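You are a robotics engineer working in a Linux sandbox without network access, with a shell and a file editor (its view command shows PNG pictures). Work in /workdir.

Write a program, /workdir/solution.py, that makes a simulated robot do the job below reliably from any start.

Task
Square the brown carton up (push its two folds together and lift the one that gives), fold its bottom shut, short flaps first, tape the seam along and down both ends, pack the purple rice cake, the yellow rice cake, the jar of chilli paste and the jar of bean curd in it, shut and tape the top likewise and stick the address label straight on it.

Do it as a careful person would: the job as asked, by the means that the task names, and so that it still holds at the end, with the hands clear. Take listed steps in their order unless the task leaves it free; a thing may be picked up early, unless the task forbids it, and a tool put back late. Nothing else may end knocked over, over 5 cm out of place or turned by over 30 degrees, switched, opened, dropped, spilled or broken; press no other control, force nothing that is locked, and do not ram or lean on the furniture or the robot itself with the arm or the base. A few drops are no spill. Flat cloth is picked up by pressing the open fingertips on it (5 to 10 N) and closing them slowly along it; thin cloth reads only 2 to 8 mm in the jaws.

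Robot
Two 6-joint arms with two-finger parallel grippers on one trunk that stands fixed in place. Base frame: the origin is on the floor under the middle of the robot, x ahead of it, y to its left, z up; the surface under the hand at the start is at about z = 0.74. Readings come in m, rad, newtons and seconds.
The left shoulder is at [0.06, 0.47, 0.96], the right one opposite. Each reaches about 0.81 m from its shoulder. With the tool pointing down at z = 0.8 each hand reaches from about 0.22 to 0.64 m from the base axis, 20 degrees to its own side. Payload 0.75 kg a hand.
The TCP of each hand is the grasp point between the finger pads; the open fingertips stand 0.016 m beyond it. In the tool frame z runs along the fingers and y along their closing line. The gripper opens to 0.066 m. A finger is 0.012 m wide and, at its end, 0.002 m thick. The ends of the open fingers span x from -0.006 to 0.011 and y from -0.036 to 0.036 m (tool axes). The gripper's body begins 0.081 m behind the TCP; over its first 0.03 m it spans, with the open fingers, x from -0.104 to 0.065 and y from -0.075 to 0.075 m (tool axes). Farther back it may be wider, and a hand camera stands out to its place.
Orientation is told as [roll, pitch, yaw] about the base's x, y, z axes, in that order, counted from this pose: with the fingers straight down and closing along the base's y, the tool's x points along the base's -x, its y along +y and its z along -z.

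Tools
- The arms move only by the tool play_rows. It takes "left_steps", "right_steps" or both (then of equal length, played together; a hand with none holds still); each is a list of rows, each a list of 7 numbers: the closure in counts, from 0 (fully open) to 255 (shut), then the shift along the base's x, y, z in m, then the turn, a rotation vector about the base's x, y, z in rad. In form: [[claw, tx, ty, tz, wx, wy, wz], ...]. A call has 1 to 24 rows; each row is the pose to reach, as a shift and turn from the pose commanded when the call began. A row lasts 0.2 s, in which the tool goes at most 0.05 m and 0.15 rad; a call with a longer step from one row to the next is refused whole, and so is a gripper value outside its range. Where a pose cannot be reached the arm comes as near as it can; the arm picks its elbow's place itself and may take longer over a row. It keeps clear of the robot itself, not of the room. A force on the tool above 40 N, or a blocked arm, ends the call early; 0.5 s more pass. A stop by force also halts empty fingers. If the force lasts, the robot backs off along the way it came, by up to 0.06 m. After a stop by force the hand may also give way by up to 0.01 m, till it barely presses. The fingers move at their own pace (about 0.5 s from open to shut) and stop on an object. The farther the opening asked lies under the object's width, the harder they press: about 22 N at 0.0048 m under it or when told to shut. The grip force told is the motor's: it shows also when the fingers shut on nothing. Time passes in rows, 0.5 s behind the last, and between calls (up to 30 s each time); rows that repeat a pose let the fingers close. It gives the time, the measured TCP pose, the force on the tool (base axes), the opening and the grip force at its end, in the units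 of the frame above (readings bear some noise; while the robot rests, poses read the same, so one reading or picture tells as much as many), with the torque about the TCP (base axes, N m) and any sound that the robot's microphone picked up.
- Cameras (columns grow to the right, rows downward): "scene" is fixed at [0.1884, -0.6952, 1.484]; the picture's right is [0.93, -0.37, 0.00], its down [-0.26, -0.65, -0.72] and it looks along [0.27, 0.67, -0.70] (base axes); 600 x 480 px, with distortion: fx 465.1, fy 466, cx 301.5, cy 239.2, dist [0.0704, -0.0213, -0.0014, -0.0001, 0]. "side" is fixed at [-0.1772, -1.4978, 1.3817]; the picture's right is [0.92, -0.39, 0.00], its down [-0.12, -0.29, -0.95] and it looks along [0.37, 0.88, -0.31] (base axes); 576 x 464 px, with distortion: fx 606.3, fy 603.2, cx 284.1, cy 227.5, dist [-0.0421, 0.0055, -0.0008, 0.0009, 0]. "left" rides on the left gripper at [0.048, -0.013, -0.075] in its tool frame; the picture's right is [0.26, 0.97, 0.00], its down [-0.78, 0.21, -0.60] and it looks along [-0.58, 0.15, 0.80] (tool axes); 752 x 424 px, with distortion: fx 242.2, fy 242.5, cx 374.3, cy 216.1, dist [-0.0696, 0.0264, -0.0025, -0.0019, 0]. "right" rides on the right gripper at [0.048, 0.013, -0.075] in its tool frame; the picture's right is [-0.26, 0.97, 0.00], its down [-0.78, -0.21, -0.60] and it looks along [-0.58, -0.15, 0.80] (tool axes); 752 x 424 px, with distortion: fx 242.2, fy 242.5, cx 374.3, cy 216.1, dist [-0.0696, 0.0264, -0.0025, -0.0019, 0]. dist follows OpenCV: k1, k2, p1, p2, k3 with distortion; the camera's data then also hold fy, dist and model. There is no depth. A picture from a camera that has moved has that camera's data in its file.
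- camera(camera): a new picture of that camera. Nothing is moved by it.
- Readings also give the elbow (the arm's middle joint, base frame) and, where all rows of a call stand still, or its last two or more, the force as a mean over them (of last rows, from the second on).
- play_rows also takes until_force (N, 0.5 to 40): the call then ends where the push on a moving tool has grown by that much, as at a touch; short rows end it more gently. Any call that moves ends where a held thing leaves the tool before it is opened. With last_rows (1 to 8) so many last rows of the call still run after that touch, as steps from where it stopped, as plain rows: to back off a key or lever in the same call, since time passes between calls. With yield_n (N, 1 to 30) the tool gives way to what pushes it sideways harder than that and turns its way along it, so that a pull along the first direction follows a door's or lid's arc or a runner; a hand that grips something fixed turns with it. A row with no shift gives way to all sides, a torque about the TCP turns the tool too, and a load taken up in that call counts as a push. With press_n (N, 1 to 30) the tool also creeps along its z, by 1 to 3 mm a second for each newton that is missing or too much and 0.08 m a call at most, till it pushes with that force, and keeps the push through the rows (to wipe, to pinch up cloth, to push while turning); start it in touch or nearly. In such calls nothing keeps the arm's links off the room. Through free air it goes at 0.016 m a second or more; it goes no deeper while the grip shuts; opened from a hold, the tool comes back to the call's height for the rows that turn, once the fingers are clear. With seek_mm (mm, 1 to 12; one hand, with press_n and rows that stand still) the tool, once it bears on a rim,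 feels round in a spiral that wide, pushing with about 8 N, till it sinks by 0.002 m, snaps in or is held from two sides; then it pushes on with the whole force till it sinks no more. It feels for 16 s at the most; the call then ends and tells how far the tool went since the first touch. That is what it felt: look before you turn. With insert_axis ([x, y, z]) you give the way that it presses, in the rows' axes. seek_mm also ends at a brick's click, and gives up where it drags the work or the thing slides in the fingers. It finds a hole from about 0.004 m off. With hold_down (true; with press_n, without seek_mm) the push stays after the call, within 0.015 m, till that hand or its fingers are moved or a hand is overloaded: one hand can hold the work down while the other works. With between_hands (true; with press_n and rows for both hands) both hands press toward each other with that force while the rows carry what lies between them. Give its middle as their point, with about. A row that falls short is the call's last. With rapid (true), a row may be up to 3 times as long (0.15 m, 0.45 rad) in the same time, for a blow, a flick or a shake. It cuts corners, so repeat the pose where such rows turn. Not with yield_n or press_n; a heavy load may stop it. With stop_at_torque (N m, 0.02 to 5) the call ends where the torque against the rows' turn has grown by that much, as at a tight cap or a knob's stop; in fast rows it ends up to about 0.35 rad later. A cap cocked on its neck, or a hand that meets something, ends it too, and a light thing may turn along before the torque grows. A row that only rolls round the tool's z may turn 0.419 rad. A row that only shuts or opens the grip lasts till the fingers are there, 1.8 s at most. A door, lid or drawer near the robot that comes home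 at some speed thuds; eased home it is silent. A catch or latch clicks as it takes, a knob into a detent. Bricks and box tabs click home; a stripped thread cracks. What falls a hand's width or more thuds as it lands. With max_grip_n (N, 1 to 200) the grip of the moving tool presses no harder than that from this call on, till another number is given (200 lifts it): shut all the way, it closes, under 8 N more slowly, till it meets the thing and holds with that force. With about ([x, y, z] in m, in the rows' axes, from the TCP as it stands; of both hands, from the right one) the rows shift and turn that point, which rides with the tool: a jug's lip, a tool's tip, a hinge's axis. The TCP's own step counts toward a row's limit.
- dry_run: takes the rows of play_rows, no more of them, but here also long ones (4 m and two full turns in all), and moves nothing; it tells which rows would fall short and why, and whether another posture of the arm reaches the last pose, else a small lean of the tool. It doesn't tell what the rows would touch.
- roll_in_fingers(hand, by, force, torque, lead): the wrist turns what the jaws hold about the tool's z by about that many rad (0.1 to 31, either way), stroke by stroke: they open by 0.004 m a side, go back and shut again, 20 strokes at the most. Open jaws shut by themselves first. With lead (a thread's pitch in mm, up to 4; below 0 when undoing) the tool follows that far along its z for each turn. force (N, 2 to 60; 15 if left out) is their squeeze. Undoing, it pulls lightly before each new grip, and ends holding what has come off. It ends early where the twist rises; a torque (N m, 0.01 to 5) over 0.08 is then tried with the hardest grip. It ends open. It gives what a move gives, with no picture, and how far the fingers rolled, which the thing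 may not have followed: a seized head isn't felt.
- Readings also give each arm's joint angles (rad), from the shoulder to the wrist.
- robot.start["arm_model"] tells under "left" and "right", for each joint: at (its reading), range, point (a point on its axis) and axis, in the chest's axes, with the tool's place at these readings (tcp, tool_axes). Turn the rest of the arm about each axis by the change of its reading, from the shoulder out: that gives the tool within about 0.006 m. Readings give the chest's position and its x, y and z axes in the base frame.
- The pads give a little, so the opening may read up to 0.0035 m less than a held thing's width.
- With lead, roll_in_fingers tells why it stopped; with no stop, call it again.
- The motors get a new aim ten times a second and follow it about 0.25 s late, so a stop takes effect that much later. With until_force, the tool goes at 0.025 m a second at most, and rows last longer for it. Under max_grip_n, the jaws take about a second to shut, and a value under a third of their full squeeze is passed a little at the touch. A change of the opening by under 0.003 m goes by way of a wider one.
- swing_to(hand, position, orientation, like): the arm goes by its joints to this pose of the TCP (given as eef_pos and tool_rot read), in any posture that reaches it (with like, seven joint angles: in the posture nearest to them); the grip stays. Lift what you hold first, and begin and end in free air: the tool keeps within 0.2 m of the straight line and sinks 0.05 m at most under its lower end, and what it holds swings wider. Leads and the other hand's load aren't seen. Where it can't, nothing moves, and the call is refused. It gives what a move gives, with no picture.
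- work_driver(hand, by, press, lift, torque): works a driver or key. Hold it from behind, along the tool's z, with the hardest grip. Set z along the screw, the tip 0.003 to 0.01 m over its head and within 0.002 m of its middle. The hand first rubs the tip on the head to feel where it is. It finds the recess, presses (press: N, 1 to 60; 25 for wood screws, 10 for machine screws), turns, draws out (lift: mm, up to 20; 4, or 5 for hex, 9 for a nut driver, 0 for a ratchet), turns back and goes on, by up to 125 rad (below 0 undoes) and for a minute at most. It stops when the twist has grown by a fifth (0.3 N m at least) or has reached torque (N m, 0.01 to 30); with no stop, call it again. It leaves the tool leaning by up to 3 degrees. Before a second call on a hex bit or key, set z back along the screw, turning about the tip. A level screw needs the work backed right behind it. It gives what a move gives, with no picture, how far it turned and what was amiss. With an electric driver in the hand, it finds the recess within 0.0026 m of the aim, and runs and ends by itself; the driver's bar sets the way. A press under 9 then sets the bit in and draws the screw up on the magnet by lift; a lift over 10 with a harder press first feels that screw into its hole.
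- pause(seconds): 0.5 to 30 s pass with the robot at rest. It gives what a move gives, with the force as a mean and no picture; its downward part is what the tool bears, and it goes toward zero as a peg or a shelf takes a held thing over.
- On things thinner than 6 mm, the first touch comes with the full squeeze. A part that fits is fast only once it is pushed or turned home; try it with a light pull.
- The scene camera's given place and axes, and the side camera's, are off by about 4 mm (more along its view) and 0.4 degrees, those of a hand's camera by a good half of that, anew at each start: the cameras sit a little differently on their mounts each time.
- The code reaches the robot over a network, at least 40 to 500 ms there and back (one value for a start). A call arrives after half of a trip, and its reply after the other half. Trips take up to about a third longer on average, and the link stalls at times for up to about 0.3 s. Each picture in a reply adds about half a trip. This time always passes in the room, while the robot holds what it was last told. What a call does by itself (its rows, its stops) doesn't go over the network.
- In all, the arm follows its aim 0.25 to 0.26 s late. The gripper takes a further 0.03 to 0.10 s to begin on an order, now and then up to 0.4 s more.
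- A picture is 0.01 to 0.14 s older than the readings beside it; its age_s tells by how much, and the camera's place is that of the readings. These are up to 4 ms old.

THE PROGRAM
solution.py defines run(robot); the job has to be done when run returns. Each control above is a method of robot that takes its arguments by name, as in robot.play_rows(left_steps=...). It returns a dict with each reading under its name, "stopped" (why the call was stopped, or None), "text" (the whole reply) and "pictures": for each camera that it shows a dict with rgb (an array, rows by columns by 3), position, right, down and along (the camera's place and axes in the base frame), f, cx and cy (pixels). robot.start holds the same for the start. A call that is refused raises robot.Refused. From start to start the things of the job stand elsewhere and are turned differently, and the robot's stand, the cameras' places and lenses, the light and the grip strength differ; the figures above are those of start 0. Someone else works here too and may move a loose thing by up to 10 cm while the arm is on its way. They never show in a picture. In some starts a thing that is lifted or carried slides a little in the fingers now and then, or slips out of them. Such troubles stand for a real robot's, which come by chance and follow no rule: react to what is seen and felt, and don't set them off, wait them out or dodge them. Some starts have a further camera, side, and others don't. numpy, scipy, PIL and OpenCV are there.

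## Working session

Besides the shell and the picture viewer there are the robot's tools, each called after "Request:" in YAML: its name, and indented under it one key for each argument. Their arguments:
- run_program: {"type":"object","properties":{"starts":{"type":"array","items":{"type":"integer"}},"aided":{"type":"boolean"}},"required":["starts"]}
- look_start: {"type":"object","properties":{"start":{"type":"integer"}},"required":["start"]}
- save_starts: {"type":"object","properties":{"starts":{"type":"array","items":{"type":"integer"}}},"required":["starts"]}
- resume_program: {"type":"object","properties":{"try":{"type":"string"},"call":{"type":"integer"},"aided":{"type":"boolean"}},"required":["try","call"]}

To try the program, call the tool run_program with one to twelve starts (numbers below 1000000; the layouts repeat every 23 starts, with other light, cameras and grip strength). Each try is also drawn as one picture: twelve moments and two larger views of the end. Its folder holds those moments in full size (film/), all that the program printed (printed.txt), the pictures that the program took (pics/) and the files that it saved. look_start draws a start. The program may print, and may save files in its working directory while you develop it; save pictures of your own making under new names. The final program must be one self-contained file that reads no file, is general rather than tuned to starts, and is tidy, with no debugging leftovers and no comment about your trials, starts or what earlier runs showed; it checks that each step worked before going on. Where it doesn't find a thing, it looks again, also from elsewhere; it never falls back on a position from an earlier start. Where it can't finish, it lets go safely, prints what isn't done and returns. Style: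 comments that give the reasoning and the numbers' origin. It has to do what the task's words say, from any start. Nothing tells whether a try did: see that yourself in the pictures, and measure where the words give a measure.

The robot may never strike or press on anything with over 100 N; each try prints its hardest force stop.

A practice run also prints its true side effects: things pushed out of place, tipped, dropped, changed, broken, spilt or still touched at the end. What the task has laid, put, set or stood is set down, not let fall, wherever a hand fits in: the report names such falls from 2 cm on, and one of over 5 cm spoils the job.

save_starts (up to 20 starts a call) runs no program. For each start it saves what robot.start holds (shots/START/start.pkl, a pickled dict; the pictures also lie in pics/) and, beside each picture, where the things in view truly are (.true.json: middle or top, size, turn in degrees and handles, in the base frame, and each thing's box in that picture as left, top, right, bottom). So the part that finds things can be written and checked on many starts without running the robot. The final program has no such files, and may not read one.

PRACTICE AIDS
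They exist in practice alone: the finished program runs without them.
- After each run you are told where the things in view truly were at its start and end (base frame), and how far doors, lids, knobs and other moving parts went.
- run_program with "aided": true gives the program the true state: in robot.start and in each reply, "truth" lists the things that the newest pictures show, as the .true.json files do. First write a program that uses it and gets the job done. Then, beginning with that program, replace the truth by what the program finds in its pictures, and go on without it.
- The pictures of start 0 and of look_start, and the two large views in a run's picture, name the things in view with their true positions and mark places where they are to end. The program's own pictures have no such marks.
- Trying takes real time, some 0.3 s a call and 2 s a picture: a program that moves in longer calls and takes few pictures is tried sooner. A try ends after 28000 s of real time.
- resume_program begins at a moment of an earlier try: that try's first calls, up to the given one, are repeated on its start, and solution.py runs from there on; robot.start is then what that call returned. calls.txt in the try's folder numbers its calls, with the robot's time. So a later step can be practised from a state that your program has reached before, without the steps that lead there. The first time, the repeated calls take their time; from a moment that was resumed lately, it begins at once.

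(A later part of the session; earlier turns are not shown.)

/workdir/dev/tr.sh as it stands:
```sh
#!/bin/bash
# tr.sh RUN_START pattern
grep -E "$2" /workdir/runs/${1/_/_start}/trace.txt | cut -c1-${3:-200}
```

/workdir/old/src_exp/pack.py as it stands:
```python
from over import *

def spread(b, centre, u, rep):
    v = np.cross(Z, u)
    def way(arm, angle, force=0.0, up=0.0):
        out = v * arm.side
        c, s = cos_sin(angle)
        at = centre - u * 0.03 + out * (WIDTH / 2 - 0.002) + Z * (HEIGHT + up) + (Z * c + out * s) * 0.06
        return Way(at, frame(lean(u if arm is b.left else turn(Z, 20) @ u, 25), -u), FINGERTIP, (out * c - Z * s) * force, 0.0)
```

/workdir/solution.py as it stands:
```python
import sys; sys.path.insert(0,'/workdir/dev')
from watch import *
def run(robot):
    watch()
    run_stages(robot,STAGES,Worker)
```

```bash
cd /workdir; for d in runs/073_* runs/074_* runs/076_*; do echo "$d $(stat -c %y $d/printed.txt | cut -c12-19) $(wc -l < $d/calls.txt) $(tail -1 $d/calls.txt | cut -c1-60)"; done; stat -c '%y %n' solution.py src/*.py | cut -c12-19,36-; cat dev/harness.py
```

```text
runs/073_start0 19:06:24 371 371 646.7 s camera
runs/073_start11 19:01:03 166 166 307.1 s camera
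runs/073_start12 19:07:12 426 426 687.7 s camera
runs/073_start14 18:57:51 34 34 50.7 s camera
runs/073_start16 19:08:55 453 453 813.0 s camera
runs/073_start2 19:07:21 389 389 710.5 s camera
runs/073_start3 19:11:34 554 554 1027.8 s camera
runs/073_start5 19:02:00 220 220 342.6 s camera
runs/073_start7 19:10:00 488 488 913.9 s camera
runs/073_start9 19:11:20 527 527 1060.1 s camera
runs/074_start0 19:49:19 501 501 891.2 s camera
runs/074_start11 19:50:07 519 519 947.1 s camera
runs/074_start12 19:54:20 772 772 1247.1 s camera
runs/074_start14 19:41:40 183 183 320.9 s camera
runs/074_start2 19:42:02 253 253 368.3 s camera
runs/074_start5 19:47:49 384 384 818.7 s camera
runs/076_start1 21:13:25 348 348 573.1 s camera
runs/076_start12 21:12:45 337 337 552.0 s camera
runs/076_start14 21:16:22 507 507 808.0 s camera
runs/076_start2 21:08:10 287 287 430.5 s camera
runs/076_start5 21:03:31 155 155 266.6 s camera
runs/076_start6 21:16:11 392 392 655.5 s camera
20:55:22 solution.py
19:28:09 src/core.py
20:01:03 src/eyes.py
20:01:03 src/fold.py
19:28:09 src/goods.py
18:10:58 src/job.py
18:55:35 src/label.py
18:10:58 src/motion.py
19:28:09 src/pack.py
18:54:30 src/room.py
18:10:58 src/sight.py
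20:01:03 src/square.py
20:55:22 src/tape.py
"""development harness: logs against the truth, marks for resuming"""
import sys, os, pickle, traceback, time
sys.path[:0]=['/workdir/src','/workdir/dev']
from eyes import *
import eyes, motion
np.set_printoptions(precision=3, suppress=True, linewidth=200)
class Tap:
    """wraps the robot: keeps the time and the truth"""
    def __init__(s,robot):
        s._r=robot; s.start=robot.start; s.t=robot.start.get('time',0); s.truth={}; s.fresh={}; s.take(robot.start); s.Refused=getattr(robot,'Refused',Exception); s.calls=0
    def take(s,r):
        for t in r.get('truth') or []: k=t['name'].replace('brown carton ',''); s.truth[k]=t; s.fresh[k]=s.t
    def __getattr__(s,name):
        def call(**k):
            r=getattr(s._r,name)(**k); s.t=r.get('time',s.t); s.take(r); s.calls+=1
            if r.get('stopped'): log('!',caller(),r['stopped'][:200])
            for l in r['text'].split('\n'):
                if 'as far as' in l: trace('!',caller(),l[:120])
            return r
        return call
TAP=None
def mm(e): return ','.join('%d'%round(x*1e3) for x in e)
def trace(*a):
    with open('trace.txt','a') as f: print('%4.0f'%TAP.t,*a,file=f)
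def log(*a): print('%4.0f'%TAP.t,*a); trace(*a)
def caller():
    f=[f for f in traceback.extract_stack() if '/src/' in f.filename and 'motion' not in f.filename and f.name[0]!='<'][-1]; return '%s:%d'%(f.name,f.lineno)
def now(k): return TAP.truth.get(k) if TAP.fresh.get(k,-9)>=TAP.t-0.01 else None
def true_place(name):
    if name=='flat carton':
        t=now('brown carton')
        if not t: return None
        return np.r_[(vec(*t['centre'])+turn(Z,t['yaw'])@X*0.085)[:2],t['yaw']]
    t=now({'tape gun':'red tape gun','label feeder':'address label'}.get(name,name))
    return t and np.r_[t['centre'][:2],t['yaw']+(0 if 'gun' in name else 90)]
def angles(): return ' '.join('%s=%.0f'%(''.join(w[0] for w in k.split()),v['now']) for k,v in sorted(TAP.truth.items()) if 'now' in v and now(k))
def state(w,tag='',to=log,arms=None): to(tag,' | '.join('%s p%s e%s F%s w%.0f'%(a.name[0],','.join('%.1f'%x for x in a.point(a.goal.point)*1e3),mm(-a.behind()),mm(a.force/1e3),a.width*1e3) for a in arms or w.arms))
def save_picture(name,ims,c=3):
    import vis; vis.sheet(ims,c,1,name)
def install():
    find=Worker.find
    def logged_find(w,thing,views,within=None,trusted=None):
        f=find(w,thing,views,within,trusted); t=true_place(thing.name)
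        if not f: log('find',thing.name,'NOT FOUND',t)
        else:
            p=thing.place.values
            (log if t is not None and np.linalg.norm(p[:2]-t[:2])>(0.012 if within else 0.035) else trace)('find',thing.name,p.round(2),'' if t is None else 'err %s,%.0f'%(mm(p[:2]-t[:2]),0 if 'jar' in thing.name else wrap(p[2]-t[2],180)),'' if f is True else '%d/%.2f'%(f.support,f.agreement))
        return f
    Worker.find=logged_find
    fc=Worker.fit_carton
    def logged_fit(w,views,shape,guess,spread,trusted=None):
        try: f=fc(w,views,shape,guess,spread,trusted)
        except Failed: log('carton fit FAILED',guess[0],now('brown carton'),angles()); raise
        t=now('brown carton'); e=''
        if t:
            P=Place(*f.values[:3]); l=P.local(vec(*t['centre'])); e='true u%d v%d yaw%.0f tilt%d'%(l[0]*1e3,(l[1]-np.sign(l[1])*0.085*(t['tilt']>45))*1e3,wrap(t['yaw']-P.yaw,180),t['tilt'])
        (log if f.agreement<0.75 else trace)('carton',f.values[:2],f.values[2:].round(),'%d/%.2f'%(f.support,f.agreement),e,angles()); return f
    Worker.fit_carton=logged_fit
    move=Robot.move
    def logged_move(w,paths,**k):
        try: return move(w,paths,**k)
        finally: state(w,'#%d %s'%(TAP.calls,caller()),trace,list(listed(paths)))
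    Robot.move=logged_move
    init=Failed.__init__
    def logged_init(e,*a):
        init(e,*a)
        if 'cannot reach' not in a[0]: log('(%s) %s'%(caller(),a[0]))
    Failed.__init__=logged_init
    route=Room.route
    def logged_route(room,arm,way,*a,**k):
        r=route(room,arm,way,*a,**k)
        if room.miss>0.012: log('route of',arm.name,'short by %.0f mm'%(room.miss*1e3),'in',[f.name for f in traceback.extract_stack()[-6:-2] if f.name not in('<dictcomp>','travel')][-2:])
        return r
    Room.route=logged_route
VERBOSE=[True]
def run_stages(robot,stages,make,resume=None,until=None,tries=3):
    """stages: [(name,function)]; resume=(run folder, stage name done)"""
    global TAP
    install(); marks={}
    if resume:
        marks=pickle.load(open('/workdir/%s/marks.pkl'%resume[0],'rb')); t,blob=marks[resume[1]]; w=loads(blob)
        TAP=w.robot=Tap(robot); TAP.t,TAP.calls=t; names=[n for n,_ in stages]; stages=stages[names.index(resume[1])+1:]
    else:
        TAP=Tap(robot); w=make(TAP)
    for name,stage in stages:
        import job
        for k in range(tries):
            try: stage(w); break
            except Exception as e:
                log('FAILED in',name,'' if isinstance(e,Failed) and 'cannot reach' not in str(e) else repr(e),*['%s:%d'%(os.path.basename(f.filename)[:-3],f.lineno) for f in traceback.extract_tb(e.__traceback__) if '/src/' in f.filename and 'motion' not in f.filename]); state(w,to=trace)
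                w.look(*w.arms); trace(angles())
                if k==tries-1 or not isinstance(e,Failed): return w
                job.let_go(w)
        if name in('tape1','tape2','label','pack'): w.look(*w.arms)
        trace('done',name); print('%s@%d'%(name,TAP.calls),end=' '); marks[name]=((TAP.t,TAP.calls),dumps(w)); pickle.dump(marks,open('marks.pkl','wb'))
        if name==until: break
    return w
def dumps(w):
    d=dict(w.__dict__); d.pop('robot'); d['things']={k:t.place for k,t in w.things.items()}
    for k in ('flat','gun','feeder','goods','leaflet'): d.pop(k)
    return pickle.dumps(d)
def dump(name,obj): pickle.dump(obj,open('%s_%d.pkl'%(name,TAP.calls),'wb'))
def loads(blob):
    d=pickle.loads(blob); w=Worker.__new__(Worker); places=d.pop('things'); w.__dict__.update(d)
    w.things={t.name:t for t in things_of_the_job()}
    for k,p in places.items(): w.things[k].place=p
    w.flat,w.gun,*_,w.leaflet,w.feeder=w.things.values(); w.goods=[t for n,t in w.things.items() if 'cake' in n or 'jar' in n]
    return w
def true_gun(w):
    """the gun's true origin and axes from the truth, near to the hand's reading"""
    g=now('red tape gun')
    if not g: return None
    c=vec(*g['centre']); h=vec(*g['handles'][0])-c; G0=w.right.R@frame(lean(X,54),X).T
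    def pose(x): return rot(x[:3])@G0@rot(Y*x[3])
    def f(x):
        G=pose(x)
        return np.r_[(G@vec(-0.093,-0.0175,0)-h)/0.0006,(np.degrees(np.arccos(G[2,2]))-g['tilt'])/0.4,wrap(heading(G[:,0])-g['yaw'])*np.hypot(*G[:2,0])/0.4,x[:3]/0.06,x[3]/0.5]
    return c,pose(least_squares(f,np.zeros(4)).x)
def true_carton(w):
    t=now('brown carton'); P=w.carton.place
    if not t: return None
    l=P.local(vec(*t['centre'])); Q=Place(*t['centre'][:2],P.yaw+wrap(t['yaw']-P.yaw,180))
    return Q.moved(v=-np.sign(l[1])*0.085)
def true_roller(w):
    """roller in the true carton's axes from its rim, and the gun's roll/yaw against the carton"""
    g,P=true_gun(w),true_carton(w)
    if g is None or P is None: return None
    a=g[1][:,2]@P.axes
    return P.local(g[0]+g[1]@ROLLER)-Z*w.carton.rim,np.degrees(np.arcsin(a[[0,2]])),round(np.degrees(np.arctan2(g[1][:,0]@P.u,-g[1][2,0])))
```

```bash
cd /workdir; for s in 0 11 12 2 5 14; do echo "== 074 $s"; grep -E 'align|bare|stage|Trouble|FAIL|fail' runs/074_start$s/trace.txt | cut -c1-150 | head -24; done
```

```text
== 074 0
 107 FAILED in square  square:198 square:158
 312 align moved 0,2,7 left over -2,-2,-2
 411 #235 bare_spots:203 l p295.4,2.3,935.5 e0,2,-1 F1,-3,1 w66 | r p485.4,-151.3,933.3 e2,-3,-4 F-2,-2,-3 w66
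 411 bare []
 718 align moved 0,7,6 left over -6,4,-3
 815 #442 bare_spots:203 l p293.9,52.3,851.4 e0,1,-3 F2,-2,0 w66 | r p496.4,-84.3,853.5 e2,-3,-1 F-4,-2,0 w66
 815 bare []
== 074 11
 128 FAILED in square  square:198 square:158
 348 align moved 0,-3,7 left over 3,0,-2
 455 #258 bare_spots:203 l p296.3,0.8,934.9 e1,0,-2 F2,-2,0 w66 | r p493.3,-139.6,936.6 e3,-1,0 F-4,0,-1 w65
 455 bare []
 762 align moved 0,1,9 left over 1,2,-3
 868 #466 bare_spots:203 l p298.2,47.9,854.3 e-1,3,0 F1,-2,1 w66 | r p506.8,-79.1,853.3 e1,-1,-1 F-3,-2,-1 w66
 868 bare []
== 074 12
 133 FAILED in square  square:198 square:158
 169 FAILED in square  square:198 square:153
 398 align moved 0,-10,5 left over -1,2,-1
 493 #315 bare_spots:203 l p291.4,-9.3,936.2 e1,0,-1 F2,-3,1 w66 | r p485.3,-156.4,935.4 e3,-2,-2 F-3,0,-2 w66
 493 bare ['122,-12']
 493 (tape_shut:233) the tape leaves a part of the seam bare
 493 FAILED in tape1  tape:233
 546 align moved 0,-5,1 left over -4,-3,2
 646 #411 bare_spots:203 l p292.5,-11.2,934.9 e-1,0,-2 F1,-3,0 w66 | r p489.7,-158.8,936.9 e4,-5,0 F-4,0,-1 w66
 646 bare ['122,-12', '122,-30']
 646 (tape_shut:233) the tape leaves a part of the seam bare
 646 FAILED in tape1  tape:233
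 703 align moved 0,-1,2 left over -3,-5,3
 802 #512 bare_spots:203 l p300.4,-13.5,935.5 e3,0,-1 F1,-3,1 w66 | r p495.2,-163.4,934.4 e4,-8,-3 F-3,-1,-1 w66
 802 bare []
1078 align moved 0,-3,8 left over -7,3,-3
1175 #715 bare_spots:203 l p265.5,36.4,854.0 e0,0,-1 F2,-3,1 w66 | r p481.6,-79.4,851.6 e3,-5,-3 F-4,-2,-1 w66
1175 bare []
== 074 2
  27 FAILED in clear  goods:162 goods:150 goods:140
 271 FAILED in square  square:198 square:158
 322 FAILED in square  square:198 square:158
 367 FAILED in square  square:198 square:153
== 074 5
 342 align moved 0,21,5 left over 9,-5,1
 346 align moved 0,1,3 left over 9,-6,-1
 458 #223 bare_spots:203 l p284.3,4.7,935.9 e1,-2,-1 F2,-2,0 w66 | r p494.3,-116.1,934.5 e4,-1,-2 F-3,-2,-2 w66
 458 bare []
 704 FAILED in top  fold:144 fold:48
 759 FAILED in top  fold:144 fold:48
 817 FAILED in top  fold:144 fold:48
== 074 14
 200 FAILED in bottom  fold:108
 230 FAILED in bottom  fold:108
 320 FAILED in bottom  fold:115 fold:48
```

```bash
cd /workdir; sed -n '/^def on_the_fold/,/^def see_tube/p' old/src_073/square.py; dev/tr.sh 076_5 'raise_the|overbend|carton|take_hold|part_the' 170 | sed -n 8,75p
```

```text
def on_the_fold(crease, u, angle, hold, drive=1.5):
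    """The right fingertips on the upper fold, holding toward the crease below and driving round it."""
    c, s = cos_sin(angle)
    radial, along = u * c + Z * s, Z * c - u * s
    return Way(crease + radial * WIDTH, frame(lean(-u, 15), u), TOE, along * drive - radial * hold, 0.03)


def overbend(w, crease, u):
    """Push the walls on to where their creases stop, at 135 degrees: held there, they spring back to square."""
    right = w.right
    w.move({right: [on_the_fold(crease, u, *stage) for stage in ((100, 7), (110, 5), (120, 4), (128, 3), (132, 2.5))]}, step=0.01)
    w.bear({right: right.goal.moved(push=right.goal.push * vec(1, 1, 0) / 2 - Z * 7)}, 0.03)
    w.robot.pause(seconds=8)
    crease = right.point(TOE) - (Z - u) * WIDTH * np.sqrt(0.5)
    w.move({right: [on_the_fold(crease, u, angle, 2, 0.5) for angle in (125, 115, 105, 95, 89)]}, step=0.01)
    w.go({right: right.goal.moved(Z * 0.03 + u * 0.01, push=Z * 0)})
    return Place(*(crease - u * LENGTH / 2)[:2], heading(u))


def raise_the_walls(w, far):
    """Swing the right fold up about the crease below it, while the left fingers keep the carton from leaving.

    They lean back as the left wall rises, and push the carton along so that the hand has room for that."""
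    left, right = w.arms
    u = w.flat.place.u
    heel, crease = left.point(HEEL) + Z * 0.001, far - u * WIDTH - Z * 0.006
    slide = max((w.plan.squared.at(-LENGTH / 2) - heel) @ u, 0.01)
    for angle, part in ((28, 0), (34, 0.3), (40, 0.6), (48, 0.9), (56, 1), (66, 1), (76, 1), (88, 1)):
        tilt = np.interp(angle, [38, 80], [6, 50])
        stop = Way(heel + u * (slide * part + 0.012 * (1 - cos_sin(tilt)[0])), frame(lean(u, tilt), -u), HEEL, u * 4)
        if not w.move({left: stop, right: on_the_fold(crease + u * slide * part, u, angle, 4)}, step=0.01):
            raise Failed("the carton jammed as it was raised")
    crease = crease + u * (slide - left.behind() @ u)
    w.move({right: on_the_fold(crease, u, 92, 7)})
    clear = left.goal.moved(push=Z * 0)
    w.go({left: [clear.moved(Z * 0.015 - u * 0.01), clear.moved(Z * 0.08 - u * 0.05),
                 Way(clear.at + Z * 0.17 - u * 0.19, frame(lean(u, 40), -u), HEEL)]})
    return overbend(w, crease, u)


def see_tube(w, views=None):
 107 #60 part_the_layers:67 l p442.4,85.9,741.5 e3,10,0 F-4,7,9 w31 | r p442.2,-342.0,746.7 e-1,-3,-2 F0,0,-2 w30
 108 #61 part_the_layers:68 r p442.5,-341.8,747.0 e-1,-2,-1 F1,0,-2 w30
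 109 #62 part_the_layers:68 r p444.9,-339.0,748.6 e2,0,0 F4,1,-1 w30
 110 #63 part_the_layers:68 r p443.2,-339.3,749.5 e0,0,1 F3,0,-2 w30
 111 #64 part_the_layers:68 r p442.7,-339.2,749.1 e0,0,1 F-1,0,-1 w30
 113 #65 part_the_layers:76 l p438.4,76.3,742.0 e-1,0,0 F-4,10,2 w30 | r p442.8,-336.0,749.7 e0,3,1 F-1,-7,0 w30
 114 #66 part_the_layers:83 l p438.6,76.3,742.0 e-1,0,0 F-2,11,2 w30 | r p444.1,-335.1,769.1 e1,0,1 F0,-9,-2 w30
 116 #67 part_the_layers:83 l p438.8,76.0,741.9 e0,0,0 F-2,15,3 w30 | r p443.5,-331.2,786.7 e0,2,3 F-1,-14,-1 w30
 117 #68 part_the_layers:83 l p439.0,76.1,741.9 e0,0,0 F1,20,4 w30 | r p445.2,-328.4,797.0 e2,3,4 F-1,-19,1 w30
 118 #69 part_the_layers:83 l p438.8,76.0,741.8 e0,0,0 F-3,14,5 w30 | r p445.4,-322.6,813.3 e2,5,5 F0,-12,1 w30
 120 #70 raise_the_walls:129 l p438.6,90.0,740.7 e0,2,-2 F3,2,-3 w30 | r p448.6,-317.3,819.6 e4,-3,5 F-1,-9,0 w30
 121 #71 raise_the_walls:129 l p442.6,70.8,743.6 e4,8,1 F-4,9,0 w30 | r p446.9,-324.7,839.7 e3,1,5 F-1,-5,0 w30
 123 #72 raise_the_walls:129 l p442.1,45.5,741.3 e3,7,-2 F4,2,-2 w30 | r p447.1,-336.3,856.4 e3,-1,4 F-2,-4,-1 w30
 124 #73 raise_the_walls:129 l p443.4,20.6,742.9 e4,7,0 F0,4,-1 w30 | r p446.6,-343.0,872.6 e2,0,4 F0,-4,0 w30
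 126 #74 raise_the_walls:129 l p442.0,17.3,742.2 e3,5,-1 F4,2,-1 w30 | r p447.5,-323.5,887.8 e3,0,6 F-1,-4,3 w30
 128 #75 raise_the_walls:129 l p442.6,14.3,744.4 e4,3,1 F3,3,1 w30 | r p446.7,-302.2,899.2 e2,0,7 F0,-4,1 w30
 129 #76 raise_the_walls:129 l p441.7,11.6,747.5 e3,1,4 F2,3,2 w30 | r p447.0,-278.5,907.7 e3,2,8 F-2,-6,8 w30
 131 #77 raise_the_walls:129 l p442.5,10.5,749.1 e3,1,6 F2,3,2 w30 | r p446.9,-253.8,913.2 e3,4,10 F-3,-5,7 w30
 134 #78 overbend:143 r p448.6,-255.2,914.4 e4,3,11 F0,0,1 w66
 139 #79 overbend:146 r p479.0,-243.7,913.6 e2,10,10 F-2,-4,8 w66
 141 #80 overbend:153 r p474.5,-167.4,919.0 e-2,8,6 F-2,-3,13 w66
 142 #81 overbend:153 r p474.3,-171.3,918.9 e-2,5,2 F-1,-2,4 w66
 145 #82 overbend:155 l p439.3,201.4,914.1 e1,2,1 F4,0,-1 w30
 148 #83 overbend:157 r p471.4,-53.1,863.3 e-5,1,-9 F-4,-5,0 w66
 150 #84 overbend:158 r p472.2,-52.1,858.7 e-4,0,-11 F-4,-4,-1 w66
 151 #85 overbend:158 r p471.6,-52.1,846.5 e-5,0,-12 F0,0,1 w66
 152 #86 overbend:158 r p470.9,-52.0,835.4 e-5,0,-11 F1,1,2 w66
 152 (overbend:158) a hand finds nothing to bear on
 166 carton [ 0.446 -0.103] [-89.  34.] 320/0.97 true u7 v0 yaw-0 tilt0 bbf=0 btf=0 bw=145 lbf=0 ltf=0 lw=35 rbf=0 rtf=-0 rw=35
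 172 #98 take_hold:112 l p443.2,45.6,810.7 e1,-1,1 F1,-1,1 w30 | r p451.2,-383.7,897.5 e-1,-1,-1 F0,0,1 w66
 173 #99 take_hold:113 l p445.9,42.6,753.1 e4,1,3 F-4,4,1 w30 | r p452.8,-379.4,839.7 e0,-1,1 F1,0,1 w66
 174 #100 take_hold:113 l p441.8,39.3,750.5 e0,-2,0 F2,0,0 w30
 176 #101 take_hold:114 l p439.8,41.8,740.6 e-2,0,1 F0,2,16 w30
 178 #102 take_hold:115 l p445.7,36.0,740.7 e3,9,1 F-7,9,8 w29 | r p453.7,-363.5,829.8 e2,-1,1 F1,-4,4 w30
 179 #103 raise_the_walls:129 l p445.2,35.4,740.9 e-1,0,-2 F5,-1,-1 w30 | r p456.0,-351.3,847.6 e4,1,5 F-1,-3,0 w30
 180 #104 raise_the_walls:129 l p444.6,31.0,740.8 e-1,1,-2 F4,0,-1 w30 | r p455.3,-343.3,859.5 e4,2,3 F0,-2,-1 w30
 181 #105 raise_the_walls:129 l p444.1,24.5,741.3 e-2,0,-2 F3,-2,-2 w30 | r p453.8,-334.4,872.1 e2,2,3 F-1,-3,0 w30
 183 #106 raise_the_walls:129 l p443.1,17.8,742.1 e-3,-1,-1 F2,0,-2 w30 | r p453.9,-323.5,883.4 e3,3,4 F-1,-3,-1 w30
 184 #107 raise_the_walls:129 l p442.2,14.5,743.2 e-4,-3,0 F3,1,1 w30 | r p453.5,-307.5,892.4 e3,3,4 F0,-2,0 w30
 185 #108 raise_the_walls:129 l p442.3,12.4,745.5 e-4,-4,2 F3,1,2 w30 | r p453.3,-289.9,899.3 e3,3,4 F0,-2,0 w30
 186 #109 raise_the_walls:129 l p439.6,10.2,748.2 e-7,-6,5 F0,2,3 w30 | r p452.4,-272.5,903.0 e2,3,2 F-3,-1,1 w30
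 188 #110 raise_the_walls:129 l p440.3,9.7,748.7 e-6,-6,6 F0,4,5 w30 | r p450.4,-253.6,905.6 e1,4,2 F-1,-3,1 w30
 190 #111 overbend:143 r p450.0,-253.2,904.8 e0,4,1 F-2,-3,0 w66
 195 #112 overbend:146 r p488.2,-248.1,913.4 e6,5,10 F-2,-2,6 w66
 197 #113 overbend:153 r p481.8,-170.6,918.8 e1,4,5 F-2,-2,13 w66
 198 #114 overbend:153 r p481.2,-173.9,919.3 e1,2,2 F0,-2,5 w66
 201 #115 overbend:155 l p439.1,204.6,911.3 e-2,-1,-2 F2,-1,0 w30
 205 #116 overbend:157 r p475.4,-54.4,863.9 e-2,-1,-9 F-4,-4,0 w66
 206 #117 overbend:158 r p477.6,-52.3,858.8 e0,-1,-12 F3,2,0 w66
 208 #118 overbend:158 r p475.5,-54.1,847.1 e-2,-3,-12 F1,0,1 w66
 209 #119 overbend:158 r p475.9,-53.8,835.7 e-2,-3,-11 F0,1,1 w66
 209 (overbend:158) a hand finds nothing to bear on
 223 carton [ 0.44  -0.105] [-85.  34.] 328/0.98 true u7 v-2 yaw-0 tilt0 bbf=0 btf=0 bw=145 lbf=0 ltf=0 lw=35 rbf=0 rtf=-0 rw=35
 228 #131 take_hold:112 l p426.6,46.8,812.1 e0,3,2 F0,-2,1 w30 | r p465.6,-383.6,896.9 e0,0,-2 F-2,0,1 w66
 230 #132 take_hold:113 l p429.1,42.6,753.3 e2,3,3 F-3,4,2 w30 | r p464.9,-378.9,840.7 e0,0,2 F0,0,2 w66
 231 #133 take_hold:113 l p427.7,38.2,750.2 e0,-1,0 F-3,4,1 w30
 232 #134 take_hold:114 l p426.9,39.9,740.6 e-1,1,1 F-4,6,16 w30
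 234 #135 take_hold:115 l p433.0,33.5,740.5 e4,9,0 F-8,14,10 w30 | r p465.3,-364.0,832.0 e1,-1,3 F0,-4,3 w30
 235 #136 raise_the_walls:129 l p432.9,32.9,740.3 e0,-1,-3 F4,1,1 w30 | r p466.3,-352.0,848.7 e3,1,6 F-1,-3,1 w30
 236 #137 raise_the_walls:129 l p433.5,28.7,740.5 e0,0,-2 F2,2,2 w30 | r p464.6,-344.0,860.6 e2,1,4 F0,-2,1 w30
 238 #138 raise_the_walls:129 l p434.8,23.0,741.0 e1,0,-2 F3,1,-2 w30 | r p463.9,-334.8,873.2 e3,0,4 F0,-3,1 w30
 239 #139 raise_the_walls:129 l p434.8,16.9,741.8 e0,-1,-1 F3,3,1 w30 | r p462.6,-323.4,884.2 e2,1,4 F1,-2,0 w30
 240 #140 raise_the_walls:129 l p434.3,13.2,743.3 e0,-4,0 F3,3,2 w30 | r p461.7,-305.7,893.6 e3,3,5 F0,-4,0 w30
 242 #141 raise_the_walls:129 l p434.9,10.4,745.6 e0,-6,3 F3,2,3 w30 | r p459.0,-288.5,900.4 e2,3,5 F0,-1,-1 w30
 243 #142 raise_the_walls:129 l p434.4,8.2,748.5 e0,-8,6 F1,3,5 w30 | r p456.8,-271.0,905.8 e1,3,5 F-2,-3,1 w30
 244 #143 raise_the_walls:129 l p435.0,8.1,749.4 e0,-7,6 F2,2,4 w30 | r p455.4,-252.7,906.7 e1,3,3 F-2,-4,0 w30
 246 #144 overbend:143 r p455.8,-252.0,906.2 e2,4,3 F-2,-2,-1 w66
 251 #145 overbend:146 r p491.6,-244.9,913.9 e5,5,10 F0,-3,7 w66
```

```bash
cd /workdir; for s in 074_0 074_11 074_12 074_5 075_12 076_1 076_6 076_12; do echo "== $s"; dev/tr.sh $s 'left over|true lay|shut fit' 130 | sed -e 's/array//g; s/ \+/ /g; s/true lay_//; s/[()\x27]//g' | awk '/shut fit/{print $1,$2,$3,$4,$5; next} /left over/{print; next} {printf "%s %s %s%s%s| ", substr($2,1,1),$3,$4,$5,$6; if(/near_wall:1(7[0-9]|69)/ && 0)print ""} END{print ""}' | fold -w 400; done
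```

```text
== 074_0
312 shut fit 195/0.78 -4,-7
 312 align moved 0,2,7 left over -2,-2,-2
f 85,8,27, [-1.,1.],-24| t 58,-3,13, [-2.,1.],11| t -79,1,13, [-2.,1.],16| n -73,2,11, [-3.,0.],69| n -132,5,-39, [-3.,1.],58| n -135,2,-68, [-2.,-0.],57| n -144,3,-52, [-1.,0.],25| 718 shut fit 221/0.83 2,-11
 718 align moved 0,7,6 left over -6,4,-3
f 71,8,28, [2.,0.],-25| t 50,-3,12, [-1.,1.],11| t -84,-3,11, [-3.,1.],17| n -79,-2,12, [-1.,0.],66| n -137,-5,-35, [-1.,2.],54| n -137,-3,-65, [-2.,0.],54| n -146,0,-50, [-2.,0.],25| 848 shut fit 185/0.99 -2,-11
851 shut fit 186/0.98 -2,-9
854 shut fit 181/0.98 -3,-11
887 shut fit 406/0.99 -1,-8

== 074_11
348 shut fit 203/0.70 -7,-7
 348 align moved 0,-3,7 left over 3,0,-2
f 81,10,30, [0.,-1.],| t 60,0,13, [-4.,1.],12| t -77,5,13, [-3.,2.],17| n -65,5,13, [-5.,2.],70| n -67,3,14, [-5.,2.],69| n -132,9,-41, [-3.,5.],58| n -131,10,-35, [-4.,4.],58| n -132,6,-68, [-3.,4.],58| n -146,4,-54, [2.,4.],27| 762 shut fit 270/0.84 -4,-14
 762 align moved 0,1,9 left over 1,2,-3
f 70,11,24, [1.,-0.],| t 63,-8,12, [-1.,4.],12| t -73,-8,13, [-4.,5.],17| n -63,-8,11, [-4.,3.],68| n -65,-10,12, [-5.,3.],67| n -139,-11,-47, [-5.,3.],54| n -138,-11,-39, [-7.,2.],54| n -140,-16,-77, [-11.,0.],52| n -156,-9,-55, [-8.,3.],23| 901 shut fit 275/0.96 -5,-10
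907 shut fit 287/0.95 -6,-11
942 shut fit 435/1.00 -6,-10

== 074_12
398 shut fit 172/0.69 0,4
 398 align moved 0,-10,5 left over -1,2,-1
f 81,11,25, [-0.,2.],-23| t 57,0,14, [-3.,1.],13| t -82,2,14, [-2.,1.],18| n -90,5,13, [-3.,-2.],67| n -132,7,-27, [-2.,0.],60| n -133,8,-29, [-2.,-2.],58| n -133,5,-60, [-4.,-3.],58| n -146,3,-49, [-3.,-1.],26| 546 shut fit 197/0.78 3,5
 546 align moved 0,-5,1 left over -4,-3,2
f 84,3,25, [0.,2.],-23| t 56,-4,14, [-4.,1.],14| t -86,-1,14, [-3.,1.],18| n -96,-2,13, [-3.,-2.],68| n -94,-2,13, [-3.,-2.],69| n -92,-2,14, [-3.,-2.],70| n -134,0,-34, [-2.,-0.],60| n -135,1,-37, [-2.,-2.],58| n -133,1,-66, [-6.,-5.],57| n -144,1,-52, [-2.,-2.],28| 703 shut fit 195/0.76 1,5
 703 align moved 0,-1,2 left over -3,-5,3
f 83,0,24, [-1.,2.],-23| t 59,-9,13, [-4.,1.],14| t -82,-3,14, [-3.,1.],19| n -98,-2,13, [-3.,-2.],68| n -94,-3,14, [-3.,-2.],70| n -94,-6,13, [-3.,-0.],71| n -132,-4,-37, [-3.,0.],61| n -133,-3,-41, [-2.,-1.],59| n -133,-4,-40, [-3.,-1.],59| n -133,-2,-70, [-3.,-2.],58| n -143,-3,-56, [-0.,-1.],29| 1078 shut fit 230/0.72 6,-6
1078 align moved 0,-3,8 left over -7,3,-3
f 74,11,23, [2.,1.],-22| t 56,-5,12, [-2.,3.],14| t -85,-5,12, [-2.,3.],18| n -92,0,11, [-2.,-1.],63| n -136,2,-28, [-1.,-0.],56| n -138,2,-29, [-1.,-1.],55| n -139,1,-61, [-9.,-7.],53| n -152,0,-50, [-9.,-1.],23| 1204 shut fit 251/0.97 4,2
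1208 shut fit 223/0.92 4,4
1211 shut fit 251/0.98 3,1
1243 shut fit 424/0.97 5,5

== 074_5
342 shut fit 178/0.77 -6,-13
 342 align moved 0,21,5 left over 9,-5,1
346 shut fit 166/0.75 -6,-14
 346 align moved 0,1,3 left over 9,-6,-1
f 130,6,13, [-3.,-5.],-13| t 70,-5,13, [1.,-0.],| t -70,-2,14, [1.,0.],20| n -83,-5,14, [-0.,1.],68| n -134,-3,-28, [2.,3.],60| n -134,-2,-58, [1.,2.],59| n -141,-1,-48, [-2.,-0.],26| 
== 075_12
399 shut fit 190/0.73 1,4
 399 align moved 0,-4,4 left over -1,1,-1
f 136,-2,-59, [-2.,1.],-18| f 137,0,-47, [-3.,1.],-18| f 138,-2,-30, [-0.,0.],-17| f 137,-3,-19, [-0.,0.],-17| f 138,-3,-8, [-0.,0.],-17| f 85,9,26, [-1.,1.],-23| t 60,-3,13, [-3.,0.],14| t -81,1,13, [-2.,0.],18| n -91,6,14, [-1.,-2.],67| n -132,8,-26, [-1.,-1.],60| n -131,6,-28, [-2.,-3.],59| n -132,9,-59, [-4.,-4.],58| n -147,6,-49, [-4.,-2.],25| 
== 076_1
284 shut fit 178/0.71 4,6
 284 align moved 0,-17,8 left over -18,1,-3
286 shut fit 174/0.70 2,6
 286 align moved 0,-2,0 left over -16,3,-3
f 123,-18,14, [7.,4.],-16| t 35,-12,14, [-4.,4.],8| t -102,-14,14, [-6.,5.],13| n -82,-20,13, [-8.,4.],55| n -83,-23,14, [-8.,5.],55| n -136,-3,-36, [-4.,0.],42| n -135,-4,-32, [-7.,-1.],41| n -139,-10,-70, [-14.,-2.],40| n -158,-8,-53, [-13.,1.],18| 448 shut fit 182/0.74 4,5
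 448 align moved 0,-6,9 left over -21,1,-3
f 76,5,29, [-3.,1.],-27| t 35,-3,13, [-6.,-1.],8| t -104,0,13, [-4.,-1.],13| n -85,-5,13, [-2.,-0.],58| n -88,-5,12, [-2.,-0.],58| n -135,0,-32, [-2.,-3.],45| n -134,-2,-32, [-3.,-3.],45| n -136,-3,-66, [-7.,-4.],44| n -153,-9,-53, [-7.,-1.],20| 
== 076_6
321 shut fit 197/0.78 1,3
 321 align moved 0,7,4 left over -12,-6,5
f 102,-1,34, [-2.,-1.],-25| t 60,-16,13, [-4.,0.],8| t -80,-13,13, [-4.,0.],13| n -69,-19,13, [-4.,0.],67| n -70,-19,13, [-4.,0.],67| n -133,-12,-34, [-2.,1.],54| n -134,-9,-64, [-3.,0.],54| n -140,-8,-45, [-2.,0.],23| 480 shut fit 218/0.78 1,0
 480 align moved 0,4,3 left over -12,-5,4
f 91,1,37, [0.,-0.],| t 50,-16,13, [-2.,1.],8| t -86,-14,13, [-3.,1.],12| n -73,-17,12, [-3.,0.],67| n -77,-21,12, [-4.,0.],66| n -133,-13,-32, [-2.,-0.],54| n -134,-12,-60, [-4.,0.],54| n -145,-12,-45, [-2.,1.],22| 643 shut fit 192/0.84 2,3
 643 align moved 0,3,3 left over -14,-6,3

== 076_12
418 shut fit 192/0.71 -1,3
 418 align moved 0,-7,4 left over 0,0,-1
f 89,5,23, [-1.,2.],-22| t 64,-3,13, [-3.,1.],14| t -75,3,14, [-2.,0.],19| n -89,8,13, [-1.,-2.],66| n -133,10,-24, [-2.,-2.],59| n -133,12,-23, [-3.,-2.],59| n -134,10,-23, [-2.,-2.],59| n -132,11,-23, [-3.,-2.],59| n -133,9,-23, [-2.,-2.],59| n -132,11,-23, [-3.,-2.],59| 
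```

```bash
cd /workdir; dev/tr.sh 073_2 'draw_tape|align|shut fit|carton \[|FAIL|done' 190 | tail -32; ls runs/073_start2/pics | tail -30 | tr '\n' ' '
```

```text
 300 carton [ 0.384 -0.082] [-32.  90.  90.  -1.   2.] 313/0.85 true u-5 v-5 yaw-1 tilt90 bbf=2 bw=92 fbf=-1 ftf=-0 lbf=90 ltf=0 lw=88 rbf=95 rw=88
 325 done bottom
 330 carton [ 0.391 -0.073] [-32.  90.  90.  52.  54.] 399/0.98 true u-2 v-6 yaw-1 tilt90 bbf=53 bw=92 fbf=53 ftf=2 lbf=90 ltf=0 lw=88 rbf=95 rw=88
 378 FAILED in tape1  tape:220 tape:56
 393 carton [ 0.39  -0.072] [-32.  90.  90.  54.  54.] 464/0.98 true u0 v-5 yaw-1 tilt90 bbf=53 bw=92 fbf=53 ftf=2 lbf=90 ltf=0 lw=88 rbf=95 rw=88
 436 #241 draw_tape:172 l p323.8,-28.1,1019.6 e2,2,0 F0,0,2 w66
 437 #242 draw_tape:173 l p324.3,-28.1,1000.2 e2,2,0 F1,-1,1 w66
 438 #243 draw_tape:174 l p324.2,-25.5,965.0 e2,4,-5 F0,1,6 w66
 440 #244 draw_tape:175 l p321.4,-29.9,946.3 e-1,0,6 F-4,3,22 w66
 442 #245 draw_tape:175 l p321.5,-28.3,947.3 e-1,1,1 F1,0,8 w66
 444 #246 draw_tape:177 r p528.5,-156.3,975.0 e0,3,3 F-5,-2,-7 w22
 444 #247 draw_tape:179 r p529.7,-157.6,975.0 e1,2,3 F-4,-2,-6 w22
 445 #248 draw_tape:179 r p528.6,-161.0,969.4 e0,-1,-3 F1,0,-3 w22
 445 align moved 0,-6,-4 left over -3,20,0
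 512 #285 draw_tape:185 r p219.6,-154.0,1038.7 e2,0,2 F0,2,-1 w22 | l p426.6,-41.1,1020.1 e-2,0,0 F-5,4,-2 w66
 542 carton [ 0.376 -0.088] [-33.  90.  90.  90.  90.] 394/0.75 true u1 v-8 yaw-1 tilt90 bbf=54 bw=88 fbf=53 ftf=2 lbf=90 ltf=0 lw=92 rbf=95 rw=92
 545 FAILED in tape1  tape:224
 559 carton [ 0.375 -0.091] [-33.  90.  90.  68.  91.] 396/0.81 true u0 v-5 yaw-1 tilt90 bbf=54 bw=88 fbf=53 ftf=2 lbf=90 ltf=0 lw=92 rbf=95 rw=92
 600 #328 draw_tape:172 l p309.6,-46.6,1019.4 e1,1,-1 F0,0,2 w66
 600 #329 draw_tape:173 l p311.0,-45.2,999.6 e2,2,0 F1,-1,1 w66
 601 #330 draw_tape:173 l p308.0,-47.5,998.1 e-1,0,-2 F0,1,0 w66
 603 #331 draw_tape:174 l p306.5,-47.0,967.4 e-2,1,-3 F1,0,6 w66
 605 #332 draw_tape:175 l p305.1,-49.7,946.6 e-3,-2,7 F-3,3,20 w66
 606 #333 draw_tape:175 l p304.4,-48.7,946.9 e-4,-1,0 F0,0,8 w66
 608 #334 draw_tape:177 r p515.1,-177.4,975.8 e3,4,4 F-5,-2,-8 w22
 609 #335 draw_tape:179 r p516.8,-179.7,976.3 e4,2,4 F-5,-2,-8 w22
 610 #336 draw_tape:179 r p513.3,-183.2,969.2 e1,-2,-3 F3,2,-2 w22
 611 #337 draw_tape:179 r p510.9,-181.8,969.8 e-1,-1,-2 F0,-1,-7 w22
 611 align moved 0,-11,-2 left over -6,15,1
 674 #371 draw_tape:185 r p208.9,-161.1,1038.9 e3,-1,2 F0,3,-1 w23 | l p417.7,-55.1,1016.9 e0,1,-3 F-3,3,-1 w66
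 703 carton [ 0.37  -0.106] [-21.  90.  90.  90.  90.] 423/0.90 true u0 v-5 yaw0 tilt90 bbf=90 btf=2 bw=92 fbf=90 ftf=3 lbf=90 ltf=0 lw=88 rbf=95 rw=88
 707 FAILED in tape1  tape:224
385_scene.json 385_scene.png 388_scene.json 388_scene.png 396_scene.json 396_scene.png 400_scene.json 400_scene.png 403_scene.json 403_scene.png 405_scene.json 405_scene.png 416_scene.json 416_scene.png 417_left.json 417_left.png 418_right.json 418_right.png 420_scene.json 420_scene.png 421_left.json 421_left.png 422_right.json 422_right.png 423_scene.json 423_scene.png 424_left.json 424_left.png 425_right.json 425_right.png 
```

```bash
cd /workdir; dev/tr.sh 076_12 '^ (4[6-9][0-9]|50[0-9]) ' 170 | sed -e 's/array//g; s/ \+/ /g' | head -40; echo; dev/tr.sh 075_12 'lay_near|lay_top:1(59|60)' 150 | grep -v true | head -16
```

```text
 461 true lay_near_wall:170 ('-89,8,13', ([-1., -2.]), 66) w22.0 ('337,-151,881', 90) 
 461 #281 lay_near_wall:170 r p318.9,-31.5,952.8 e0,1,2 F0,1,2 w22
 464 #282 lay_near_wall:171 r p266.4,13.2,929.1 e4,3,5 F1,-5,-4 w22
 466 #283 lay_near_wall:172 l p398.5,-99.6,965.4 e-4,-4,5 F-4,6,-1 w66
 467 #284 lay_near_wall:173 l p398.6,-96.7,938.2 e-4,-1,-2 F0,0,8 w65
 468 #285 lay_near_wall:174 l p398.1,-96.4,938.3 e-5,-1,-2 F0,2,5 w66
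 469 true lay_near_wall:175 ('-133,10,-24', ([-2., -2.]), 59) w23.7 ('337,-150,881', 90) 
 469 #287 lay_near_wall:175 r p289.1,-6.3,925.4 e9,-3,2 F-6,11,-4 w24
 470 true lay_near_wall:175 ('-133,12,-23', ([-3., -2.]), 59) w23.7 ('341,-154,881', 90) 
 470 #289 lay_near_wall:175 r p291.7,-10.0,925.9 e4,-1,2 F-6,11,-4 w24
 471 true lay_near_wall:175 ('-134,10,-23', ([-2., -2.]), 59) w23.7 ('346,-158,881', 90) 
 471 #291 lay_near_wall:175 r p297.1,-14.1,926.1 e6,-3,2 F-6,11,-4 w24
 472 true lay_near_wall:175 ('-132,11,-23', ([-3., -2.]), 59) w23.7 ('350,-161,881', 90) 
 472 #293 lay_near_wall:175 r p301.1,-17.9,926.0 e5,-2,2 F-6,11,-4 w24
 473 true lay_near_wall:175 ('-133,9,-23', ([-2., -2.]), 59) w23.7 ('355,-164,881', 90) 
 473 #295 lay_near_wall:175 r p306.5,-20.9,925.6 e6,-2,2 F-6,10,-4 w24
 474 true lay_near_wall:175 ('-132,11,-23', ([-3., -2.]), 59) w23.7 ('360,-168,881', 90) 
 474 #297 lay_near_wall:175 r p310.9,-25.0,925.9 e6,-3,2 F-6,10,-4 w24
 474 (lay_near_wall:175) a hand finds nothing to bear on
 474 FAILED in tape1 tape:232 tape:195 tape:175
 474 l p398.6,-96.5,938.5 e-4,-1,-2 F2,-1,5 w66 | r p310.9,-25.0,925.9 e6,-3,2 F-6,10,-4 w24
 474 bbf=90 bw=92 fbf=90 ftf=1 lbf=94 lw=88 rbf=93 rw=88
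 476 #301 let_go:14 l p400.1,-94.0,959.3 e1,-2,4 F-4,6,-1 w66
 478 #302 let_go:14 l p399.6,-65.4,1060.8 e-3,-3,6 F5,-4,0 w66
 480 #303 let_go:14 r p216.4,65.2,1037.7 e1,0,-1 F-1,4,-3 w23
 482 #304 let_go:14 r p172.0,65.1,1117.5 e4,0,2 F1,-6,-6 w23
 490 #306 put_gun_back:68 r p562.3,-315.0,1137.6 e5,0,-2 F6,0,-2 w22
 499 #308 put_gun_back:69 r p484.1,-517.7,869.6 e2,2,1 F1,-1,-4 w22
 502 #309 put_gun_back:70 r p451.5,-532.4,773.5 e7,0,4 F-3,0,0 w22
 504 #310 put_gun_back:72 r p450.4,-532.5,770.2 e5,0,1 F-1,0,0 w60
 505 #311 put_gun_back:74 r p472.3,-521.9,849.3 e3,2,0 F0,0,-2 w60

 435 #290 lay_top:159 l p434.0,-52.3,958.7 e-1,-1,-1 F0,0,1 w66
 436 #291 lay_top:160 l p432.6,-51.2,937.9 e-2,0,-2 F-2,4,16 w65
 441 #293 lay_near_wall:169 r p317.9,-34.4,975.0 e0,-2,-1 F1,1,-4 w22
 443 #295 lay_near_wall:170 r p316.3,-31.8,950.0 e-1,1,-1 F0,1,3 w22
 446 #296 lay_near_wall:171 r p260.7,9.9,922.8 e0,0,2 F2,-7,-5 w22
 448 #297 lay_near_wall:172 l p400.3,-94.5,960.1 e-2,1,0 F-5,6,-1 w66
 449 #298 lay_near_wall:173 l p399.7,-93.9,938.2 e-2,1,-2 F0,0,12 w65
 450 #299 lay_near_wall:174 l p399.2,-93.3,938.1 e-3,2,-2 F-1,1,9 w66
 451 #301 lay_near_wall:175 r p286.6,-10.2,919.2 e8,-7,-2 F-6,10,-3 w23
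 452 #303 lay_near_wall:175 r p288.8,-11.8,919.8 e2,-2,-1 F-7,12,-3 w24
 456 #304 lay_near_wall:176 r p276.7,-2.5,919.5 e0,0,-2 F0,4,-3 w24
 459 #306 lay_near_wall:177 r p290.6,-13.5,888.3 e2,-2,2 F-7,6,-2 w24
 462 #308 lay_near_wall:178 r p281.8,-6.6,893.1 e-7,5,5 F-10,10,0 w24
 465 #309 lay_near_wall:179 r p271.7,0.9,986.1 e3,-3,-1 F0,-6,-7 w23
```

```bash
cd /workdir; grep -H "lost what" runs/07[0-6]_*/printed.txt | cut -c1-140; grep -l -i "slip\|slid" runs/07*/* 2>/dev/null | head; ls runs/076_start1; cat src/pack.py
```

```text
runs/071_start4/printed.txt:  27 (pick:110) the left hand lost what it held
runs/071_start4/printed.txt:  27 FAILED in clear Slipped('the left hand lost what it held') goods:161 goods:149 goods:110 motion:71 harness:
runs/072_start1/printed.txt: 420 (lay_far_wall:141) the right hand lost what it held
runs/072_start4/printed.txt: 909 (take_gun:56) the right hand lost what it held
runs/073_start2/printed.txt: 378 (take_gun:56) the right hand lost what it held
runs/073_start9/printed.txt: 311 (take_gun:56) the right hand lost what it held
runs/073_start9/printed.txt: 624 (put_in:36) the left hand lost what it held
runs/074_start2/printed.txt:  27 (set_aside:140) the left hand lost what it held
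runs/076_start1/printed.txt: 526 (put_gun_back:69) the right hand lost what it held
runs/076_start5/printed.txt:  47 (pick:111) the left hand lost what it held
runs/071_start11/trace.txt
runs/071_start16/trace.txt
runs/071_start3/trace.txt
runs/071_start4/printed.txt
runs/071_start4/trace.txt
runs/072_start1/trace.txt
runs/072_start11/trace.txt
runs/072_start16/trace.txt
runs/072_start3/trace.txt
runs/072_start4/trace.txt
calls.txt
film
film.png
marks.pkl
pics
printed.txt
solution.py
trace.txt
from fold import *

# ---------------------------------------------------------------- packing


def spread_long_flaps(w):
    """Bend the long flaps outward, so that the hand's rail passes between them."""
    carton = w.carton

    def inside(angle, force=0.0, up=0.0):
        c, s = cos_sin(angle)
        return {arm: Way(carton.at(-0.05, arm.side * (WIDTH / 2 - 0.002), up - BOARD) + (Z * c + out * s) * 0.068,
                         frame(lean(unit(carton.place.u * 0.5 - out), 9), turn(Z, twist) @ -out), (-0.004, 0, 0.016), (out * c - Z * s) * force, 0.0)
                for arm, twist in zip(w.arms, (0, -30)) for out in [carton.place.v * arm.side]}

    start = -10 - max(*carton.long, 0)
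    w.travel(inside(start, 0, 0.045))
    w.go(inside(start), within=0.003)
    w.move([inside(angle, 2) for angle in (0, 20, 40, 60)], step=0.01, hold=10)
    w.go([inside(30, 0, 0.02), inside(30, 0, 0.05)])
    w.expect(long=(-25, -25))
    w.see_carton()


def put_in(w, thing, side):
    """Cakes lie side by side at the near end, jars stand at the far end; `side` is -1 or 1."""
    left, place = w.left, w.carton.place
    u, pitch = place.u, packing_pitch(thing)
    # The hand turns or rolls a little, which keeps its rail in the middle of the opening.
    if is_jar(thing):
        R, at, slant = turn(u, side * 7) @ turn(Z, side * 20) @ frame(lean(u, pitch), -u), place.at(0.068, side * 0.031, 0.049), 0.025
    else:
        R, at, slant = turn(u, side * 13) @ frame(lean(u, pitch), -u), place.at(-0.03, side * 0.029, 0.033), 0
    over = Way(place.at(-0.02, 0, 0.245), frame(lean(u, 26), -u))
    entry, low = Way(at - u * slant + Z * 0.12, R), Way(at - u * slant * 0.4 + Z * 0.04, R)
    w.travel({left: over}, pace=0.7)
    w.go({left: entry}, within=0.003)
    w.move({left: [low, Way(at, R)]}, step=0.01)
    if left.behind()[2] < -0.02:
        w.go({left: [entry, over]}, step=0.02)
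        raise Failed("the %s does not go down into the carton" % thing.name)
    left.empty()
    w.grip(left, 0.062)
    thing.place = Place(*at[:2], place.yaw)
    w.move({left: [low, entry, over]}, step=0.02)


def pack(w):
    carton = w.carton

    def packed(thing):
        return np.all(np.abs(carton.place.local(thing.place.centre)[:2]) < (LENGTH / 2, WIDTH / 2))

    if max(carton.long) > -15:
        spread_long_flaps(w)
    w.rest(w.right)
    for thing, side in zip(w.goods, (-1, 1, -1, 1)):
        if not packed(thing):
            pitch = packing_pitch(thing)
            if best_grasp(w, w.room, thing, thing.place, (pitch,))[1] < 0.004:
                move_aside(w, thing)
            pick(w, thing, (pitch,))
            put_in(w, thing, side)
        w.room.drop(thing.name)
    views = w.stand_back(carton.at())
    w.see_carton(views)
    for thing in w.goods:
        if not thing.search(views, w.alike(thing), 0.06) and w.find(thing, views) and not packed(thing):
            raise Failed("the %s lies outside the carton" % thing.name)
```

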